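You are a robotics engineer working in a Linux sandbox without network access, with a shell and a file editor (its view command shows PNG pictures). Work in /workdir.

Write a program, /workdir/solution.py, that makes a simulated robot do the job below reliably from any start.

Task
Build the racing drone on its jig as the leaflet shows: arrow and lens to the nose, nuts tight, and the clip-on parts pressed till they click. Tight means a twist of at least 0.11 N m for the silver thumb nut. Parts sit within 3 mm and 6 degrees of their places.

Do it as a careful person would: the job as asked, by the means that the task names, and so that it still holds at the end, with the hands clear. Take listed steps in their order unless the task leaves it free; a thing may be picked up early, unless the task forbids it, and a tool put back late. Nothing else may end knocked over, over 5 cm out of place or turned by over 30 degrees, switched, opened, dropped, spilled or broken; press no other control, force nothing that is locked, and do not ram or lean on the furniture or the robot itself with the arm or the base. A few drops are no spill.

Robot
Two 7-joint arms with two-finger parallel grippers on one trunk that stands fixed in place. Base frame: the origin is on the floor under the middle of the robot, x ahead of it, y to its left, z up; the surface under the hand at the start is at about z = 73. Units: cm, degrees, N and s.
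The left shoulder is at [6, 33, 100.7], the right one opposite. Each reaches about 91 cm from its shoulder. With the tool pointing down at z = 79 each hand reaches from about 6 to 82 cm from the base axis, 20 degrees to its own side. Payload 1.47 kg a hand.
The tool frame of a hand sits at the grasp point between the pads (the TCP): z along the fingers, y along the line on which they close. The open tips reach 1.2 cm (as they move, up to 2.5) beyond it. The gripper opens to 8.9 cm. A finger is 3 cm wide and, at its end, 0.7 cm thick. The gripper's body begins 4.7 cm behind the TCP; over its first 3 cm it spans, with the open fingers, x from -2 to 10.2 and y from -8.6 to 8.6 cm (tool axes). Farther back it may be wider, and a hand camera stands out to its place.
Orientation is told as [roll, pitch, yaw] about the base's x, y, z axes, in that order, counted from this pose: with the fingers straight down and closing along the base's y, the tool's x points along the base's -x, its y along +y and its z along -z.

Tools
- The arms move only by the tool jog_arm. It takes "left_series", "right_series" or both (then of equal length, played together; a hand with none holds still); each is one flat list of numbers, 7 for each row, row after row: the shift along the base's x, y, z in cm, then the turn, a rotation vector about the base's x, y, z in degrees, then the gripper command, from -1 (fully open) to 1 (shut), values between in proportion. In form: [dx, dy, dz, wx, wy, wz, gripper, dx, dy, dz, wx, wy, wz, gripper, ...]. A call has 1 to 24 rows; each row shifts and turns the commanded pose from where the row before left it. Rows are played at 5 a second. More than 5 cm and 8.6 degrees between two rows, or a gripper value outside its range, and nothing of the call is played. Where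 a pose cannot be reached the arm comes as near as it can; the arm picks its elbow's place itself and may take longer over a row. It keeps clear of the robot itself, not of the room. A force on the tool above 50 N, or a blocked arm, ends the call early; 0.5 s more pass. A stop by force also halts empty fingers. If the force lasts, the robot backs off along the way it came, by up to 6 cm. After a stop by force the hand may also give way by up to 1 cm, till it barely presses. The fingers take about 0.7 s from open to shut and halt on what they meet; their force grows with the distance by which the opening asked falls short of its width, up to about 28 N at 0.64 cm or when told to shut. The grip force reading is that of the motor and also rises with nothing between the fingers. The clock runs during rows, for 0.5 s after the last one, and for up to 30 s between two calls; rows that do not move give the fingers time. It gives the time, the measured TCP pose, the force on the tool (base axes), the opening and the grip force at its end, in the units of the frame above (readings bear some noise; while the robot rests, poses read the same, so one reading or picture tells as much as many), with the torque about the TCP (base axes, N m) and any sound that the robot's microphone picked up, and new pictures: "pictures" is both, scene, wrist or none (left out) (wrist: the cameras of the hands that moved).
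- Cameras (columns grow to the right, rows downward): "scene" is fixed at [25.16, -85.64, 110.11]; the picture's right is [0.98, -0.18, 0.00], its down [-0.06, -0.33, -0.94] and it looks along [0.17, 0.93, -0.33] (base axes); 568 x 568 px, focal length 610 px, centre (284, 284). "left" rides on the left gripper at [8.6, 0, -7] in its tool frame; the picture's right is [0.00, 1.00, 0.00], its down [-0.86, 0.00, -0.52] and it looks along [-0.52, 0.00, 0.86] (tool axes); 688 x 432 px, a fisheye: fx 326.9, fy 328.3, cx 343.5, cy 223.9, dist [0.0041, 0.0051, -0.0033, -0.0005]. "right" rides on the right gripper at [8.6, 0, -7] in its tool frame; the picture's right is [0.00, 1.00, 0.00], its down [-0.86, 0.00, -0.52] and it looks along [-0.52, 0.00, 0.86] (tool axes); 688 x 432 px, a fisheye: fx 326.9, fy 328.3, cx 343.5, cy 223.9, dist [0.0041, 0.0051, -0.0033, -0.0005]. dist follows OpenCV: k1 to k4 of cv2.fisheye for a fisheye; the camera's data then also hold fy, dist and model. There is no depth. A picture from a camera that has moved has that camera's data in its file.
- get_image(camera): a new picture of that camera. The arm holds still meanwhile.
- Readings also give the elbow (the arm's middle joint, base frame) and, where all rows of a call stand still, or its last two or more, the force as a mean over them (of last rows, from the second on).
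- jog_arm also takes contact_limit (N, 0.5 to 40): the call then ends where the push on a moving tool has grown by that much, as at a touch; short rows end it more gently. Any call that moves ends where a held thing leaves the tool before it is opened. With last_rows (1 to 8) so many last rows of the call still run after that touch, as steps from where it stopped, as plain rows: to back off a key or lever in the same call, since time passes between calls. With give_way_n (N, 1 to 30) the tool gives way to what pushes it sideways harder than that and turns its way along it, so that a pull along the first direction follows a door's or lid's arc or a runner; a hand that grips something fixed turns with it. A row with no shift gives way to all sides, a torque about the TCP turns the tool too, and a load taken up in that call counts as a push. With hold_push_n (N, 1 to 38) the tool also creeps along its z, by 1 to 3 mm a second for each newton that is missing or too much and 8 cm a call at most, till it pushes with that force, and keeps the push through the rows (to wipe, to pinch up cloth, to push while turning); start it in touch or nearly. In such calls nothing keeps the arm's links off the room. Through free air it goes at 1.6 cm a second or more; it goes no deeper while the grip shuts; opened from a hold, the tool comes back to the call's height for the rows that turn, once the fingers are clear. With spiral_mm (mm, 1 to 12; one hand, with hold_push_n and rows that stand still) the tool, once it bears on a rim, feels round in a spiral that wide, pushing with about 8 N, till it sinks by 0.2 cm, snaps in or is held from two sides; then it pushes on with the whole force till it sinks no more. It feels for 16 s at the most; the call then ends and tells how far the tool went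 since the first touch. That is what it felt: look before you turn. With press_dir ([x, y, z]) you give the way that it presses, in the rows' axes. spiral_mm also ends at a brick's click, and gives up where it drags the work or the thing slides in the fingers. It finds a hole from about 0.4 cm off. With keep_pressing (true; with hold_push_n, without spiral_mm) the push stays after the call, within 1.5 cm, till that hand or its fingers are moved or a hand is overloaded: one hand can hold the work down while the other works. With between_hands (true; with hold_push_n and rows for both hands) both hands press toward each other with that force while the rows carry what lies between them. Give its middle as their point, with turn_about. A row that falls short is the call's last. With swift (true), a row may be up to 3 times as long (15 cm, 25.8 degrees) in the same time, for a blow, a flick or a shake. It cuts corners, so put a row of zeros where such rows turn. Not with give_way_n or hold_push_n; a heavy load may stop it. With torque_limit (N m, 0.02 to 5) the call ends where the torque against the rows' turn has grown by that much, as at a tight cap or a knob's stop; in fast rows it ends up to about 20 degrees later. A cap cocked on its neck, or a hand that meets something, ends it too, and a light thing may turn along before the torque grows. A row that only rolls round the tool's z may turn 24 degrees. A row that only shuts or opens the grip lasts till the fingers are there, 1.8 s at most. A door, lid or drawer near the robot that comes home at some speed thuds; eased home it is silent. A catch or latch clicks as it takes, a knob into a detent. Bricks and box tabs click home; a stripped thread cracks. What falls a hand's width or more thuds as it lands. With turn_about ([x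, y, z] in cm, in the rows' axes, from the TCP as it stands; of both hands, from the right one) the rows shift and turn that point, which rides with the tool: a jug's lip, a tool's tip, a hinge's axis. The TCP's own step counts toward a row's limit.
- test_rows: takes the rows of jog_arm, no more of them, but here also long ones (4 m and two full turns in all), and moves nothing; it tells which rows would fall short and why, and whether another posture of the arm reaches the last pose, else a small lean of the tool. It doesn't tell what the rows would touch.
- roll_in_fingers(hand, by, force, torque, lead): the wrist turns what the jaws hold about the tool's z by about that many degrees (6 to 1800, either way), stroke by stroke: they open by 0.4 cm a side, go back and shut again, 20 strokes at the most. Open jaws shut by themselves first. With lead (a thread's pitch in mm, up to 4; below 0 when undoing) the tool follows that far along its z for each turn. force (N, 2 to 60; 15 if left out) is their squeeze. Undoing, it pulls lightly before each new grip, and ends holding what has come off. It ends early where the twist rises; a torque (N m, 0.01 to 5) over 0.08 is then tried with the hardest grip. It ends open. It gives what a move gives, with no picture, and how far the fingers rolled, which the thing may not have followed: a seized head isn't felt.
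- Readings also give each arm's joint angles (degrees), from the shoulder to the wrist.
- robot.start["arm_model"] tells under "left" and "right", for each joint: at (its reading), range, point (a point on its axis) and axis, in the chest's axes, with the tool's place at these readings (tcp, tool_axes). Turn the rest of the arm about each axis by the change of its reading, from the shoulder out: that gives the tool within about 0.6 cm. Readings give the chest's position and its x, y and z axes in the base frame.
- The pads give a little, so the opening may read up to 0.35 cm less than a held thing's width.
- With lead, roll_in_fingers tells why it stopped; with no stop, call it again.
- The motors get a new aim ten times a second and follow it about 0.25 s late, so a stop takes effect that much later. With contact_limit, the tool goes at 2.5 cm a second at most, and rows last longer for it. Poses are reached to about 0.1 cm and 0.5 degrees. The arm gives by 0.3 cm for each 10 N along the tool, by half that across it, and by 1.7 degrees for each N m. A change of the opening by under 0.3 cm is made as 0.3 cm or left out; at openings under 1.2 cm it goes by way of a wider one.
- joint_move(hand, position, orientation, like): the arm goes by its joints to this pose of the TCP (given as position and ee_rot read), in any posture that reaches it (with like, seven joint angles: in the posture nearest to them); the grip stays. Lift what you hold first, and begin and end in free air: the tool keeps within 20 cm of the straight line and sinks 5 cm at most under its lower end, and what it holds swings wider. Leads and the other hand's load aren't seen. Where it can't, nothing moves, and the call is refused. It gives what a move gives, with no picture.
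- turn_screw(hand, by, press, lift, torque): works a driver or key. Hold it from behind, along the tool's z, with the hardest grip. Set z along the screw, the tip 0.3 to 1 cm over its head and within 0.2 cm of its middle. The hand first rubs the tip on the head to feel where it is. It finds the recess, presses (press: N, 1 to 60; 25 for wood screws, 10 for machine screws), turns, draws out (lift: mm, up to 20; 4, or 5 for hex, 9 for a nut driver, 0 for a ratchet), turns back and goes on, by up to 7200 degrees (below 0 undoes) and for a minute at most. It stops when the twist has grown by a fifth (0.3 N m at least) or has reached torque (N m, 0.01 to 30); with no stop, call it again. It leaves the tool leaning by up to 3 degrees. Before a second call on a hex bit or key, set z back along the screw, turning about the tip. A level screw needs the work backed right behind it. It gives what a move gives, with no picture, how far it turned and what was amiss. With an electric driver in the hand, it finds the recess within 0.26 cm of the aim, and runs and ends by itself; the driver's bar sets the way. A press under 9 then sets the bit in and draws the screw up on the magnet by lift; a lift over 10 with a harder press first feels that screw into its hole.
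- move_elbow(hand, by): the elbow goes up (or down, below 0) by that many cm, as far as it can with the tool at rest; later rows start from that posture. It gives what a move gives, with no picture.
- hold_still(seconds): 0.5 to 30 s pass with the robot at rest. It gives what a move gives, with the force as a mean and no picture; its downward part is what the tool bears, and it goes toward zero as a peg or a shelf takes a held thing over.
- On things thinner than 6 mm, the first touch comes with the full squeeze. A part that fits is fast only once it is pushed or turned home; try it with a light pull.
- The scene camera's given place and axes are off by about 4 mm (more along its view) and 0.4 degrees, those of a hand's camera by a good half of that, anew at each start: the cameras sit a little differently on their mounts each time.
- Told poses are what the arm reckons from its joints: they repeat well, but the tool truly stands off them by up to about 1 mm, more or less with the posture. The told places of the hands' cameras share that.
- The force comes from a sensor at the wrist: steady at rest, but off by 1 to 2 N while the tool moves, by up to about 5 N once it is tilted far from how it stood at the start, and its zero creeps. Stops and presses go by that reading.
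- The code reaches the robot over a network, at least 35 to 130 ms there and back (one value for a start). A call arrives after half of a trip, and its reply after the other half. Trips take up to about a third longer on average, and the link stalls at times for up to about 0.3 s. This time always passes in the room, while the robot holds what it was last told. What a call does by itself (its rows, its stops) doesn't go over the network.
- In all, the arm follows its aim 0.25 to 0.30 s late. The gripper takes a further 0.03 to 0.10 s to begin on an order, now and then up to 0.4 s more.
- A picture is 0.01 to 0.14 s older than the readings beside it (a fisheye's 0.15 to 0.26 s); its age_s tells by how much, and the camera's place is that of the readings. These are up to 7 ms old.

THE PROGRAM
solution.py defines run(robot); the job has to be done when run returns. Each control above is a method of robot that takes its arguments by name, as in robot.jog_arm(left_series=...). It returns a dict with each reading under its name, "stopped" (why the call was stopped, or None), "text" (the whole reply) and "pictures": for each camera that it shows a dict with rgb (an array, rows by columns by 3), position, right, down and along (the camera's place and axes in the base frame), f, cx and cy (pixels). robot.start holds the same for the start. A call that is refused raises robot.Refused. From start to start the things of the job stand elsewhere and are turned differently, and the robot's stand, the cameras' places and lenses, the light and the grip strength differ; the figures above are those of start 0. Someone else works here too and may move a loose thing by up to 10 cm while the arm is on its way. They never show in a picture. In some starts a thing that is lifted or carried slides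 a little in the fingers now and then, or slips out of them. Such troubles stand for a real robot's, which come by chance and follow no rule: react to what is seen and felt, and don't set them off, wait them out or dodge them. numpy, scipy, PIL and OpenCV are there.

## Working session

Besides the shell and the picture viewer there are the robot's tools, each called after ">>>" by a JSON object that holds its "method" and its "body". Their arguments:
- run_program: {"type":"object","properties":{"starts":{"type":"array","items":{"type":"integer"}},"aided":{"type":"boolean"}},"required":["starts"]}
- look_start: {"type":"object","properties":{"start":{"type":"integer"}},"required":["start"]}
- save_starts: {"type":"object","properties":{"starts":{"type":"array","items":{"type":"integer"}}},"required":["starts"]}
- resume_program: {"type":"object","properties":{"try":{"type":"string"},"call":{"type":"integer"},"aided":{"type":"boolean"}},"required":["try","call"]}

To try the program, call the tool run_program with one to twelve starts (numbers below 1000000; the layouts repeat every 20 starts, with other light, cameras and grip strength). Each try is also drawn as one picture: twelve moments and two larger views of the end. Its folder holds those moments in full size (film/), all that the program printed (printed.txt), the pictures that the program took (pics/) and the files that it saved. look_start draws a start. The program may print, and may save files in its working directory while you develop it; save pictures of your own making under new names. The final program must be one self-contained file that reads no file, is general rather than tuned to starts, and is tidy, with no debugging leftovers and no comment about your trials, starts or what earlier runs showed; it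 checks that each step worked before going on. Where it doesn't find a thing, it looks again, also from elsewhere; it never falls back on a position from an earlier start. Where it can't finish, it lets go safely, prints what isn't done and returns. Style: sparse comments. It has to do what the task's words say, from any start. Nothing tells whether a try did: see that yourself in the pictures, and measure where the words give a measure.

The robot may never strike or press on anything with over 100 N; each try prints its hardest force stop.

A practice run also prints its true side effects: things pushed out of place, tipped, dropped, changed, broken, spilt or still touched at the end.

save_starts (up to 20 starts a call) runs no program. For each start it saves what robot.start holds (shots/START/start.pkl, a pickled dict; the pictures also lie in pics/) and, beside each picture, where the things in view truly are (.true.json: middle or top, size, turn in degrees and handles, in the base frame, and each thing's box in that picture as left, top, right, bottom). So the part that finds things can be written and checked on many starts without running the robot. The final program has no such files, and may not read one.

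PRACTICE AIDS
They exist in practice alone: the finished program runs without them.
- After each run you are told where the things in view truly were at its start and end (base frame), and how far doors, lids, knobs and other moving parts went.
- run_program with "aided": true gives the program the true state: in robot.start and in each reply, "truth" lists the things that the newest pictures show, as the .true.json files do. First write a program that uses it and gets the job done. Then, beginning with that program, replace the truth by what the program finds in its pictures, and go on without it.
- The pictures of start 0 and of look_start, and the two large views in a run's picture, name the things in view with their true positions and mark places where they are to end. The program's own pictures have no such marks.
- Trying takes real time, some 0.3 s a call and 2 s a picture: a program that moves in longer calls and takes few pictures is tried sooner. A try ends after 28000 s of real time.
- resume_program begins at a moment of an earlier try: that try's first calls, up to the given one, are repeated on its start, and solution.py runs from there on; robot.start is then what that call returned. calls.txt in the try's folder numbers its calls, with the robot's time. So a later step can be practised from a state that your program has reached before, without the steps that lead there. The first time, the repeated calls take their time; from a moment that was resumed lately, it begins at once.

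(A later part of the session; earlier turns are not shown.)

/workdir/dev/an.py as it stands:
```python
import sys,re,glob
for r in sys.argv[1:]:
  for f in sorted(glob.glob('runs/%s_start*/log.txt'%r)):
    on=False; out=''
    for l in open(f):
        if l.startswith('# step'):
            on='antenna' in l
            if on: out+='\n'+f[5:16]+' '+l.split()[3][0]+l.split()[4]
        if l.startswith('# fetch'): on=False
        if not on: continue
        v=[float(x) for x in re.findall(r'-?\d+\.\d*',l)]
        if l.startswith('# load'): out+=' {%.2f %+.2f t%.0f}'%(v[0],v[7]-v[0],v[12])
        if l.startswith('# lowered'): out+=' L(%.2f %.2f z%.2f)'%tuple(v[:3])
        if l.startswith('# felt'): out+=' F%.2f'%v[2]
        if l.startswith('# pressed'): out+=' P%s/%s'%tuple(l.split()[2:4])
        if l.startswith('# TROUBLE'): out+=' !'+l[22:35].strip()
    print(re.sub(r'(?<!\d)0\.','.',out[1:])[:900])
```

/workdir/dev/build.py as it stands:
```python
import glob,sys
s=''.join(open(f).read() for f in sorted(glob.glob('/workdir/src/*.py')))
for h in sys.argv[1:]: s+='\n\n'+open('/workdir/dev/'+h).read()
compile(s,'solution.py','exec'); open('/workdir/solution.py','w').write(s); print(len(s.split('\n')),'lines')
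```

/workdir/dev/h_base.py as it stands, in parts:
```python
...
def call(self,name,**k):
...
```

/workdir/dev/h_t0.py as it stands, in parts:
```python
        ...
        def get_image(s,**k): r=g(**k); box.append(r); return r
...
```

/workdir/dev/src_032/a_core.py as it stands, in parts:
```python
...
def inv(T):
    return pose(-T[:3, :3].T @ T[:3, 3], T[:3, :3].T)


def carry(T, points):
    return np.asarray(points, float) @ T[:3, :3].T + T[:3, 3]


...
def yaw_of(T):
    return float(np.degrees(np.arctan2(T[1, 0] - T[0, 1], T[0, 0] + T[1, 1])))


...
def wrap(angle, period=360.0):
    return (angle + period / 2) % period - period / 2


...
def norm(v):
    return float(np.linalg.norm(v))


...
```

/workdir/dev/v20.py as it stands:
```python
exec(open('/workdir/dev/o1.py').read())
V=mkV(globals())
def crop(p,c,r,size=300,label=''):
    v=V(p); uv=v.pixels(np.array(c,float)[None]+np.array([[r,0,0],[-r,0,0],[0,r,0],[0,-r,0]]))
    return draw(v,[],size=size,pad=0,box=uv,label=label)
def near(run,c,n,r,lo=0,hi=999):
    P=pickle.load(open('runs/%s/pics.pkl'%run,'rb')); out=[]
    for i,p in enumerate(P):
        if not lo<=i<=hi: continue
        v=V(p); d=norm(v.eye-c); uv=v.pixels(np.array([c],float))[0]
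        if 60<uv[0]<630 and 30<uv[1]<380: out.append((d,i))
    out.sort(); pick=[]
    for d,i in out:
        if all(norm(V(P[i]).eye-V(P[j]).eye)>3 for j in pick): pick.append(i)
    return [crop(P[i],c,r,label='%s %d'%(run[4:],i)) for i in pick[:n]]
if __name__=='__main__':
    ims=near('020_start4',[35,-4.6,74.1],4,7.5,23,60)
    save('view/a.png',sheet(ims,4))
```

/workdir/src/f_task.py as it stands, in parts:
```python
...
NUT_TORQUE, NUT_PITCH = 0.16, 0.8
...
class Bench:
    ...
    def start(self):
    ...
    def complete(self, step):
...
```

```bash
cd /workdir; for s in 70 73 75 77; do echo "== $s"; awk '/step (red|blue) prop/{f=1} f' runs/035_start$s/log.txt | grep -E "^# (straight|check|host)" | cut -c1-100; done; python dev/an.py 035 | cut -c1-160
```

```text
== 70
# host sup 0.49/143 [-0.04  0.02 -0.    0.01  0.03 -2.02]
# straightened -0.25 [ 7.36 -0.24  2.29] [0.9 4.1 2. ]
# check sup 0.82/280 [-0.04  0.05  0.09  0.17  0.01  0.5 ]
# host sup 0.36/159 [-0.04 -0.01 -0.    0.01 -0.01  0.79]
# straightened 0.06 [7.45 0.06 2.33] [-0.1  1.1  1.5]
# check sup 0.75/268 [-0.   -0.    0.08 -0.23  0.02 -0.36]
# host sup 0.63/218 [0.   0.06 0.01 0.03 0.   0.03]
# straightened 0.08 [7.46 0.08 2.52] [2.1 0.7 1.1]
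# check sup 0.75/271 [ 0.04  0.05 -0.01 -0.19 -0.3   0.87]
# host sup 0.58/232 [-0.03  0.04  0.01  0.01  0.    1.01]
# straightened 0.18 [7.45 0.18 2.38] [-1.7  0.9  4. ]
# check sup 0.66/284 [-0.02 -0.01  0.04 -0.16  0.02  0.75]
== 73
# host sup 0.81/59 [-0.04 -0.   -0.01 -0.    0.1  -0.54]
# straightened -0.05 [ 7.37 -0.05  2.3 ] [0.6 3.4 0.9]
# check sup 0.77/279 [-0.08  0.09  0.12  0.1   0.25 -0.4 ]
# host sup 0.43/127 [-0.03 -0.01  0.01  0.01 -0.07 -0.3 ]
# straightened -0.07 [ 7.38 -0.07  2.3 ] [ 2.6 -1.4  1.8]
# check sup 0.67/285 [-0.02  0.06  0.05 -0.18 -0.35  0.03]
# host sup 0.57/84 [-0.02  0.01  0.   -0.01 -0.03  2.29]
# straightened 0.24 [7.39 0.24 2.34] [-2.5  0.5  2.9]
# check sup 0.69/272 [0.01 0.   0.09 0.34 0.34 0.82]
# host sup 0.51/118 [-0.09  0.02 -0.01 -0.01  0.04  2.56]
# straightened 0.33 [7.38 0.29 2.18] [ 0.7 -1.1  0.2]
# check sup 0.65/268 [-0.05  0.02  0.05  0.01 -0.09 -0.05]
== 75
# host sup 0.54/181 [-0.08 -0.05  0.    0.01  0.   -1.52]
# straightened -0.25 [ 7.41 -0.24  2.37] [0.1 1.9 2.5]
# check sup 0.78/281 [-0.02 -0.03  0.1  -0.07  0.01  0.34]
# host sup 0.57/113 [-0.05 -0.02  0.01  0.   -0.04 -1.1 ]
# straightened -0.14 [ 7.44 -0.15  2.36] [-0.6 -0.3  2.6]
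# check sup 0.67/278 [-0.03 -0.   -0.04 -0.74 -0.22 -0.24]
# host sup 0.75/188 [ 0.02  0.14  0.02  0.02  0.02 -0.39]
# straightened 0.09 [7.51 0.09 2.23] [ 2.4 -0.8  2.2]
# check sup 0.78/280 [-0.01  0.01  0.06  0.02  0.06 -0.21]
# host sup 0.69/201 [0.   0.04 0.   0.02 0.   3.31]
# straightened 0.46 [7.45 0.45 2.4 ] [ 0.8 -0.8  0.4]
# check sup 0.73/271 [-0.04 -0.01  0.12 -0.27  0.17  0.75]
== 77
# host sup 0.74/215 [-0.07 -0.04 -0.01  0.01  0.15 -2.94]
# straightened -0.42 [ 7.44 -0.4   2.3 ] [-0.2  0.7  0.7]
# check sup 0.83/265 [ 0.02  0.02  0.08  0.09 -0.08 -0.16]
# host sup 0.52/129 [-0.   -0.01  0.    0.01 -0.02 -1.5 ]
# straightened -0.3 [ 7.44 -0.3   2.29] [-0.5 -0.8  3. ]
# check sup 0.70/270 [-0.01  0.01  0.09  0.18 -0.33  1.44]
# host sup 0.49/58 [-0.02  0.    0.    0.   -0.03  0.83]
# straightened 0.07 [7.4  0.07 2.34] [1.5 0.  2.2]
# check sup 0.68/274 [ 0.    0.03  0.1  -0.07  0.24 -0.32]
# host sup 0.71/184 [-0.06 -0.04  0.   -0.02  0.02  2.25]
# straightened 0.25 [7.36 0.22 2.34] [-2.2 -6.2  3.3]
# check sup 0.80/279 [-0.03 -0.02  0.12  0.17  0.01 -0.77]
035_start70 l0 {.47 +.00 t0} {.53 +.00 t0} L(-.03 -.01 z.37) F-.02
035_start71 l0 {.44 +.01 t-0} {.53 +.00 t-0} L(.06 .00 z.10) P15/1
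035_start72 l0 {.62 +.02 t0} {.78 +.07 t-1} L(-.02 .02 z.13) P15/1
035_start73 l0 {.63 +.02 t-0} {.43 +.02 t0} L(-.03 .03 z.33) F.07 P15/0 P24/1
035_start74 l0 {.40 -.01 t-0} {.56 -.01 t-0} L(-.02 -.03 z.35) F.03
035_start75 l0 {.77 +.00 t0} {.75 +.02 t-1} L(.02 -.04 z.37) F-.01
035_start76 l0 {.66 +.04 t-0} {.75 +.02 t-1} L(-.00 -.02 z.41) F.04
035_start77 l0 {.60 +.00 t-0} {.64 +.02 t0} L(-.02 -.05 z.13) P15/1
```

```bash
cd /workdir; timeout 550 python dev/v33.py 035_start75 035_start77 | grep -vE "arm  |board|clamp"
```

```text
== 035_start75
 53 antenna         l -0.02  0.09 -0.01 -0.07
 57 camera pod      l  0.04  0.10 -0.06 -0.00
 66 deck            l  0.04  0.10 -0.04 -0.02
 70 nut             r -0.12 -0.10  0.03  0.46
 83 nut             l -0.01 -0.11  0.00  0.49
 89 nut             l -0.02 -0.15 -0.07  0.41
 93 nut             r -0.06   -    0.08  0.46
 97 battery         l -0.20 -0.16  0.02  0.39
101 blue propeller  r -0.23   -     -    0.51
105 red propeller   l -0.20   -    0.04   -  
111 blue propeller  l -0.22   -    0.05  0.45
117 red propeller   l -0.12   -    0.00  0.46
== 035_start77
 54 antenna         l -0.11  0.06 -0.03 -0.10
 58 camera pod      l -0.08  0.04 -0.02 -0.03
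 62 deck            r -0.14 -0.12  0.05  0.03
 66 nut             l -0.36 -0.15  0.16  0.35
 70 nut             l -0.44 -0.21  0.17  0.33
 74 nut             l -0.40 -0.20  0.20  0.37
 78 nut             l -0.35 -0.12  0.16  0.34
 82 battery         l -0.42 -0.21  0.13  0.27
 86 blue propeller  r -0.43 -0.21   -    0.34
 90 red propeller   l -0.51 -0.31  0.16   -  
 94 blue propeller  r   -   -0.29  0.12  0.23
 98 red propeller   l   -    0.12  0.02  0.20
```

```bash
cd /workdir; for s in 77 75; do grep -B2 -E "^# straightened -?0.[2-9]" runs/035_start$s/log.txt | grep -v "^--" | sed "s/'press_dir.*]} ->/->/" | cut -c1-210; done
```

```text
367 right jog_arm {'right_series': 12, 'hold_push_n': 2, -> [40.25  5.41 80.39] [   0.1    0.3 -137.8] F[-0.9 -0.7  2.8] M[ 0.09 -0.12  0.01] gap 1.39 
368 right jog_arm {'right_series': 3, 'contact_limit': 5} -> [40.27  5.4  80.39] [   0.     0.3 -137.7] F[-0.2  0.7  0.7] M[ 0.06 -0.12 -0.01] gap 1.39 stopped in row 3 (right hand): TOUCH
# straightened -0.42 [ 7.44 -0.4   2.3 ] [-0.2  0.7  0.7]
391 left jog_arm {'left_series': 12, 'hold_push_n': 2, -> [56.23  4.8  80.31] [ -1.2   1.7 132.2] F[1.1 0.8 2.6] M[ 0.    0.04 -0.05] gap 1.36 
392 left jog_arm {'left_series': 3, 'contact_limit': 5} -> [56.23  4.81 80.31] [ -1.1   1.7 132.2] F[-0.5 -0.8  3. ] M[0.02 0.09 0.  ] gap 1.36 
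# straightened -0.3 [ 7.44 -0.3   2.29] [-0.5 -0.8  3. ]
433 left jog_arm {'left_series': 12, 'hold_push_n': 2, -> [40.36 20.88 80.33] [-0.6 -0.2 77.2] F[ 0.3 -2.7  2.4] M[-0.04  0.    0.04] gap 1.39 
434 left jog_arm {'left_series': 3, 'contact_limit': 5} -> [40.39 20.9  80.33] [-0.5 -0.1 77.1] F[-2.2 -6.2  3.3] M[-0.09  0.05  0.05] gap 1.39 
# straightened 0.25 [7.36 0.22 2.34] [-2.2 -6.2  3.3]
435 right jog_arm {'right_series': 12, 'hold_push_n': 2, -> [55.37  0.28 80.37] [ -0.2   0.  163.2] F[2.1 0.3 2.1] M[ 0.04 -0.09 -0.12] gap 1.36 
436 right jog_arm {'right_series': 3, 'contact_limit': 5} -> [55.37  0.26 80.37] [ -0.2  -0.1 163.4] F[0.1 1.9 2.5] M[ 0.02 -0.06 -0.12] gap 1.36 
# straightened -0.25 [ 7.41 -0.24  2.37] [0.1 1.9 2.5]
527 left jog_arm {'left_series': 12, 'hold_push_n': 2, -> [55.06 15.76 80.36] [ -0.5   1.9 136.1] F[ 1.9 -1.7  1.3] M[ 0.05 -0.08 -0.08] gap 1.36 
528 left jog_arm {'left_series': 3, 'contact_limit': 5} -> [55.08 15.77 80.36] [ -0.3   1.7 136. ] F[ 0.8 -0.8  0.4] M[-0.01 -0.02 -0.02] gap 1.36 stopped in row 3 (left hand): TOUCH
# straightened 0.46 [7.45 0.45 2.4 ] [ 0.8 -0.8  0.4]
```

```bash
cd /workdir; cat > dev/h_t6.py <<'E'
def state(b,hand):
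    seen={}
    for cam in ('scene',hand.side):
        r=hand.robot.get_image(camera=cam); tr=r.get('truth') or []
        tr=tr.get('things',[]) if isinstance(tr,dict) else tr
        for x in tr:
            if 'centre' not in x: continue
            p=carry(inv(b.jig.T),x['centre'])
            if 'motor arm' in x['name'] and norm(p[:2])<8:
                k=int(np.degrees(np.arctan2(p[1],p[0]))%360//90); seen[k]='%+d'%round(wrap(x['yaw']-round(yaw_of(b.jig.T)/90)*90-45-90*k))
            if 'clamp' in x['name']: seen['c']='c%+d,%.1f,%.1f'%(round(wrap(x['yaw'],90)),p[0],p[1])
    return ''.join(seen.get(k,'??') for k in range(4))+seen.get('c','')
OUT=[]
def screw(self,hand):
    hand.load=None; o=[state(self,hand)]
    def roll(by,tq,force=15):
        r=hand.call('roll_in_fingers',hand=hand.side,by=by,force=force,torque=tq,lead=NUT_PITCH); hand.aim,hand.order=hand.T,hand.gap
        o.append('%d%s:%s'%(r.get('fingers rolled',0),'s' if r['stopped'] else '',state(self,hand))); return r['stopped']
    for _ in range(5):
        if roll(1000,0.04): break
    roll(60,0.16); roll(60,0.16)
    print(hand.side[0],' '.join(o)); return True
Bench.screw=screw
def run(robot):
    b=Bench(robot)
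    try:
        b.start()
        for i in (0,1,2,3,4,9,10): b.complete(b.steps[i])
        print('end',state(b,b.active))
    except Exception: print(traceback.format_exc()[-400:])
E
python dev/build.py h_base.py h_t6.py
```

```text
2027 lines
```

>>> {"method": "run_program", "body": {"starts": [60,66,75,77], "aided": true}}

```text
start 60: the program ran to its end; ended at 598 s after 252 calls; force stops 0; side effects: none; picture: runs/036_start60/film.png
truly, at the start (base frame, cm): red motor arm middle [34.0, 32.0, 74.5], turned -77.0 degrees; blue motor arm middle [38.4, -20.7, 74.5], turned 179.0 degrees; red motor arm middle [75.0, 40.7, 74.5], turned -65.0 degrees; blue motor arm middle [40.9, 0.9, 74.5], turned -178.0 degrees; gold clamp plate middle [57.9, 29.1, 74.3], turned -107.0 degrees; green speed board middle [66.2, 39.9, 73.4], turned 169.0 degrees; purple flight board middle [47.5, 30.3, 73.4], turned -33.0 degrees; drone top deck middle [44.7, -13.0, 74.7], turned -179.0 degrees; orange camera pod middle [32.7, 14.6, 74.3], turned 37.0 degrees; green antenna mount middle [32.0, 20.6, 73.9], turned -174.0 degrees; silver thumb nut middle [33.7, 9.7, 73.6], turned -15.0 degrees; silver thumb nut middle [51.8, -0.3, 73.6], turned 22.0 degrees; silver thumb nut middle [52.5, -12.0, 73.6], turned 124.0 degrees; silver thumb nut middle [64.9, -5.7, 73.6], turned 76.0 degrees; yellow clip-in battery middle [63.0, 14.2, 74.6], turned -165.0 degrees; red quick-release propeller middle [44.3, 45.9, 73.8], turned -14.0 degrees
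truly, at the end (base frame, cm): red motor arm middle [53.5, 8.0, 76.3], turned -45.0 degrees; blue motor arm middle [43.6, 8.0, 76.2], turned -134.0 degrees; red motor arm middle [43.4, 17.9, 76.3], turned 137.0 degrees; blue motor arm middle [53.5, 18.1, 76.3], turned 45.0 degrees; gold clamp plate middle [48.5, 13.0, 75.4], turned -90.0 degrees; green speed board middle [66.2, 39.9, 73.4], turned 169.0 degrees; purple flight board middle [47.5, 30.3, 73.4], turned -33.0 degrees; drone top deck middle [48.5, 13.0, 77.3], turned -89.0 degrees; orange camera pod middle [32.7, 14.6, 74.3], turned 37.0 degrees; green antenna mount middle [32.0, 20.6, 73.9], turned -174.0 degrees; silver thumb nut middle [33.7, 9.7, 73.6], turned -15.0 degrees; silver thumb nut middle [45.8, 10.3, 79.3], turned -8.0 degrees; silver thumb nut middle [52.5, -12.0, 73.6], turned 124.0 degrees; silver thumb nut middle [64.9, -5.7, 73.6], turned 76.0 degrees; yellow clip-in battery middle [63.0, 14.2, 74.6], turned -165.0 degrees; red quick-release propeller middle [44.3, 45.9, 73.8], turned -14.0 degrees
the blue arm slipped out of the fingers
l +0+1+0+0c+0,0.0,-0.0 1000:+0+1+0+0c+0,0.0,-0.0 940:+1+0+0+0c+0,0.0,-0.0 195s:+1+0+0+1c+0,-0.1,-0.1 47s:+1+0+0+2c+0,0.0,-0.0 2s:+1+0+0+2c+0,0.0,-0.0
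end +1+0+0+2c+0,0.0,-0.0

start 66: the program ran to its end; ended at 575 s after 238 calls; force stops 0; side effects: none; picture: runs/036_start66/film.png
truly, at the start (base frame, cm): red motor arm middle [45.7, 20.5, 74.5], turned -175.0 degrees; blue motor arm middle [26.7, -14.5, 74.5], turned 70.0 degrees; red motor arm middle [33.4, 25.5, 74.5], turned 54.0 degrees; blue motor arm middle [35.3, -18.3, 74.5], turned -71.0 degrees; gold clamp plate middle [57.2, 29.2, 74.3], turned -76.0 degrees; green speed board middle [25.2, 18.3, 73.4], turned 180.0 degrees; purple flight board middle [59.3, 13.5, 73.4], turned 87.0 degrees; drone top deck middle [51.0, -16.6, 74.7], turned 78.0 degrees; orange camera pod middle [26.5, 7.7, 74.3], turned 49.0 degrees; green antenna mount middle [45.1, -9.2, 73.9], turned 175.0 degrees; silver thumb nut middle [28.0, 0.6, 73.6], turned 143.0 degrees; silver thumb nut middle [67.6, -18.6, 73.6], turned -13.0 degrees; silver thumb nut middle [31.8, 13.6, 73.6], turned -127.0 degrees; silver thumb nut middle [66.3, -14.5, 73.6], turned -141.0 degrees; yellow clip-in battery middle [56.8, -6.4, 74.6], turned -120.0 degrees; red quick-release propeller middle [29.8, 41.1, 73.8], turned -98.0 degrees
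truly, at the end (base frame, cm): red motor arm middle [48.4, 3.0, 76.3], turned -45.0 degrees; blue motor arm middle [48.4, 13.1, 76.3], turned 46.0 degrees; red motor arm middle [38.5, 12.9, 76.3], turned 136.0 degrees; blue motor arm middle [38.5, 3.1, 76.2], turned -136.0 degrees; gold clamp plate middle [43.5, 8.0, 75.4], turned -90.0 degrees; green speed board middle [25.2, 18.3, 73.4], turned 180.0 degrees; purple flight board middle [59.3, 13.5, 73.4], turned 87.0 degrees; drone top deck middle [43.5, 8.0, 77.3], turned 89.0 degrees; orange camera pod middle [26.5, 7.7, 74.3], turned 49.0 degrees; green antenna mount middle [45.1, -9.2, 73.9], turned 175.0 degrees; silver thumb nut middle [28.0, 0.6, 73.6], turned 143.0 degrees; silver thumb nut middle [67.6, -18.6, 73.6], turned -13.0 degrees; silver thumb nut middle [40.8, 5.3, 79.3], turned -167.0 degrees; silver thumb nut middle [66.3, -14.5, 73.6], turned -141.0 degrees; yellow clip-in battery middle [56.8, -6.4, 74.6], turned -120.0 degrees; red quick-release propeller middle [29.8, 41.1, 73.8], turned -98.0 degrees
the red arm slipped out of the fingers
r +0+1+0+0c+0,-0.1,0.0 1000:+0+1+0+0c+0,-0.0,0.1 940:+0+1+1+1c+0,-0.0,0.1 206s:-1+0+0+2c+0,-0.0,0.0 31s:+0+1+0+2c+0,-0.0,0.0 1s:-1+0+1+1c+0,-0.0,0.0
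end -1+0+1+1c+0,-0.0,0.0

start 75: the program ran to its end; ended at 538 s after 220 calls; force stops 0; side effects: none; picture: runs/036_start75/film.png
truly, at the start (base frame, cm): red motor arm middle [43.9, 25.2, 74.5], turned -86.0 degrees; blue motor arm middle [45.1, -4.4, 74.5], turned 72.0 degrees; red motor arm middle [58.6, 30.9, 74.5], turned -139.0 degrees; blue motor arm middle [48.0, -17.9, 74.5], turned 139.0 degrees; gold clamp plate middle [72.7, 31.0, 74.3], turned -70.0 degrees; green speed board middle [63.6, 39.7, 73.4], turned 14.0 degrees; purple flight board middle [66.3, 50.9, 73.4], turned -38.0 degrees; drone top deck middle [66.7, -11.5, 74.7], turned 78.0 degrees; orange camera pod middle [55.6, 21.9, 74.3], turned 113.0 degrees; green antenna mount middle [48.3, 15.9, 73.9], turned -157.0 degrees; silver thumb nut middle [82.8, -18.2, 73.6], turned 130.0 degrees; silver thumb nut middle [46.3, 4.7, 73.6], turned 104.0 degrees; silver thumb nut middle [70.4, -24.5, 73.6], turned -62.0 degrees; silver thumb nut middle [67.9, -4.2, 73.6], turned 168.0 degrees; yellow clip-in battery middle [70.9, 21.0, 74.6], turned 94.0 degrees; red quick-release propeller middle [51.2, 54.1, 73.8], turned 46.0 degrees
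truly, at the end (base frame, cm): red motor arm middle [58.5, 12.9, 76.3], turned 136.0 degrees; blue motor arm middle [58.6, 3.0, 76.2], turned -134.0 degrees; red motor arm middle [68.5, 3.1, 76.3], turned -44.0 degrees; blue motor arm middle [68.5, 13.0, 76.3], turned 45.0 degrees; gold clamp plate middle [63.5, 8.0, 75.4], turned -90.0 degrees; green speed board middle [63.6, 39.7, 73.4], turned 14.0 degrees; purple flight board middle [66.3, 50.9, 73.4], turned -38.0 degrees; drone top deck middle [63.5, 8.0, 77.3], turned 91.0 degrees; orange camera pod middle [55.6, 21.9, 74.3], turned 113.0 degrees; green antenna mount middle [48.3, 15.9, 73.9], turned -157.0 degrees; silver thumb nut middle [82.8, -18.2, 73.6], turned 130.0 degrees; silver thumb nut middle [46.3, 4.7, 73.6], turned 104.0 degrees; silver thumb nut middle [70.4, -24.5, 73.6], turned -62.0 degrees; silver thumb nut middle [60.8, 5.3, 79.3], turned 139.0 degrees; yellow clip-in battery middle [70.9, 21.0, 74.6], turned 94.0 degrees; red quick-release propeller middle [51.2, 54.1, 73.8], turned 46.0 degrees
r +0+1+0+0c+0,-0.0,0.0 1000:+0+1+0+0c+0,-0.0,0.0 1000:+1+1+0+0c+0,-0.0,0.0 110s:+0+0+0+0c+0,-0.0,0.0 47s:+1+1+0+1c+0,-0.0,0.0 1s:+1+1+0+1c+0,-0.0,0.0
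end +1+1+0+1c+0,-0.0,0.0

start 77: the program ran to its end; ended at 510 s after 210 calls; force stops 0; side effects: none; picture: runs/036_start77/film.png
truly, at the start (base frame, cm): red motor arm middle [32.3, 30.8, 74.5], turned 89.0 degrees; blue motor arm middle [34.1, -15.0, 74.5], turned -39.0 degrees; red motor arm middle [41.8, 35.3, 74.5], turned 122.0 degrees; blue motor arm middle [48.2, -16.0, 74.5], turned 175.0 degrees; gold clamp plate middle [65.3, 29.5, 74.3], turned -77.0 degrees; green speed board middle [28.7, 51.8, 73.4], turned 98.0 degrees; purple flight board middle [55.1, 42.5, 73.4], turned -91.0 degrees; drone top deck middle [58.8, -8.1, 74.7], turned -90.0 degrees; orange camera pod middle [55.6, 29.5, 74.3], turned -117.0 degrees; green antenna mount middle [46.0, -21.2, 73.9], turned 165.0 degrees; silver thumb nut middle [39.6, 25.8, 73.6], turned 121.0 degrees; silver thumb nut middle [51.4, -8.4, 73.6], turned -120.0 degrees; silver thumb nut middle [35.0, 18.5, 73.6], turned -84.0 degrees; silver thumb nut middle [67.7, -0.4, 73.6], turned 66.0 degrees; yellow clip-in battery middle [65.1, 12.9, 74.6], turned -8.0 degrees; red quick-release propeller middle [40.1, 55.0, 73.8], turned -77.0 degrees
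truly, at the end (base frame, cm): red motor arm middle [43.3, 17.8, 76.3], turned 139.0 degrees; blue motor arm middle [53.4, 18.0, 76.3], turned 45.0 degrees; red motor arm middle [53.5, 8.1, 76.3], turned -45.0 degrees; blue motor arm middle [43.5, 8.1, 76.2], turned -135.0 degrees; gold clamp plate middle [48.5, 13.0, 75.4], turned -90.0 degrees; green speed board middle [28.7, 51.8, 73.4], turned 98.0 degrees; purple flight board middle [55.1, 42.5, 73.4], turned -91.0 degrees; drone top deck middle [48.5, 13.0, 77.3], turned -90.0 degrees; orange camera pod middle [55.6, 29.5, 74.3], turned -117.0 degrees; green antenna mount middle [46.0, -21.2, 73.9], turned 165.0 degrees; silver thumb nut middle [39.6, 25.8, 73.6], turned 121.0 degrees; silver thumb nut middle [51.4, -8.4, 73.6], turned -120.0 degrees; silver thumb nut middle [45.8, 10.3, 79.3], turned -121.0 degrees; silver thumb nut middle [67.7, -0.4, 73.6], turned 66.0 degrees; yellow clip-in battery middle [65.1, 12.9, 74.6], turned -8.0 degrees; red quick-release propeller middle [40.1, 55.0, 73.8], turned -77.0 degrees
l +0+0+0+0c+0,-0.0,0.1 1000:+1+0+0+0c+0,0.1,0.2 1000:+0+0+0+3c+0,-0.0,0.2 120s:+0+0+0+4c+0,-0.0,0.1 47s:+0+0+0+4c+0,-0.0,0.1 1s:+0+0+0+4c+0,-0.0,0.1
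end +0+0+0+4c+0,-0.0,0.1
```

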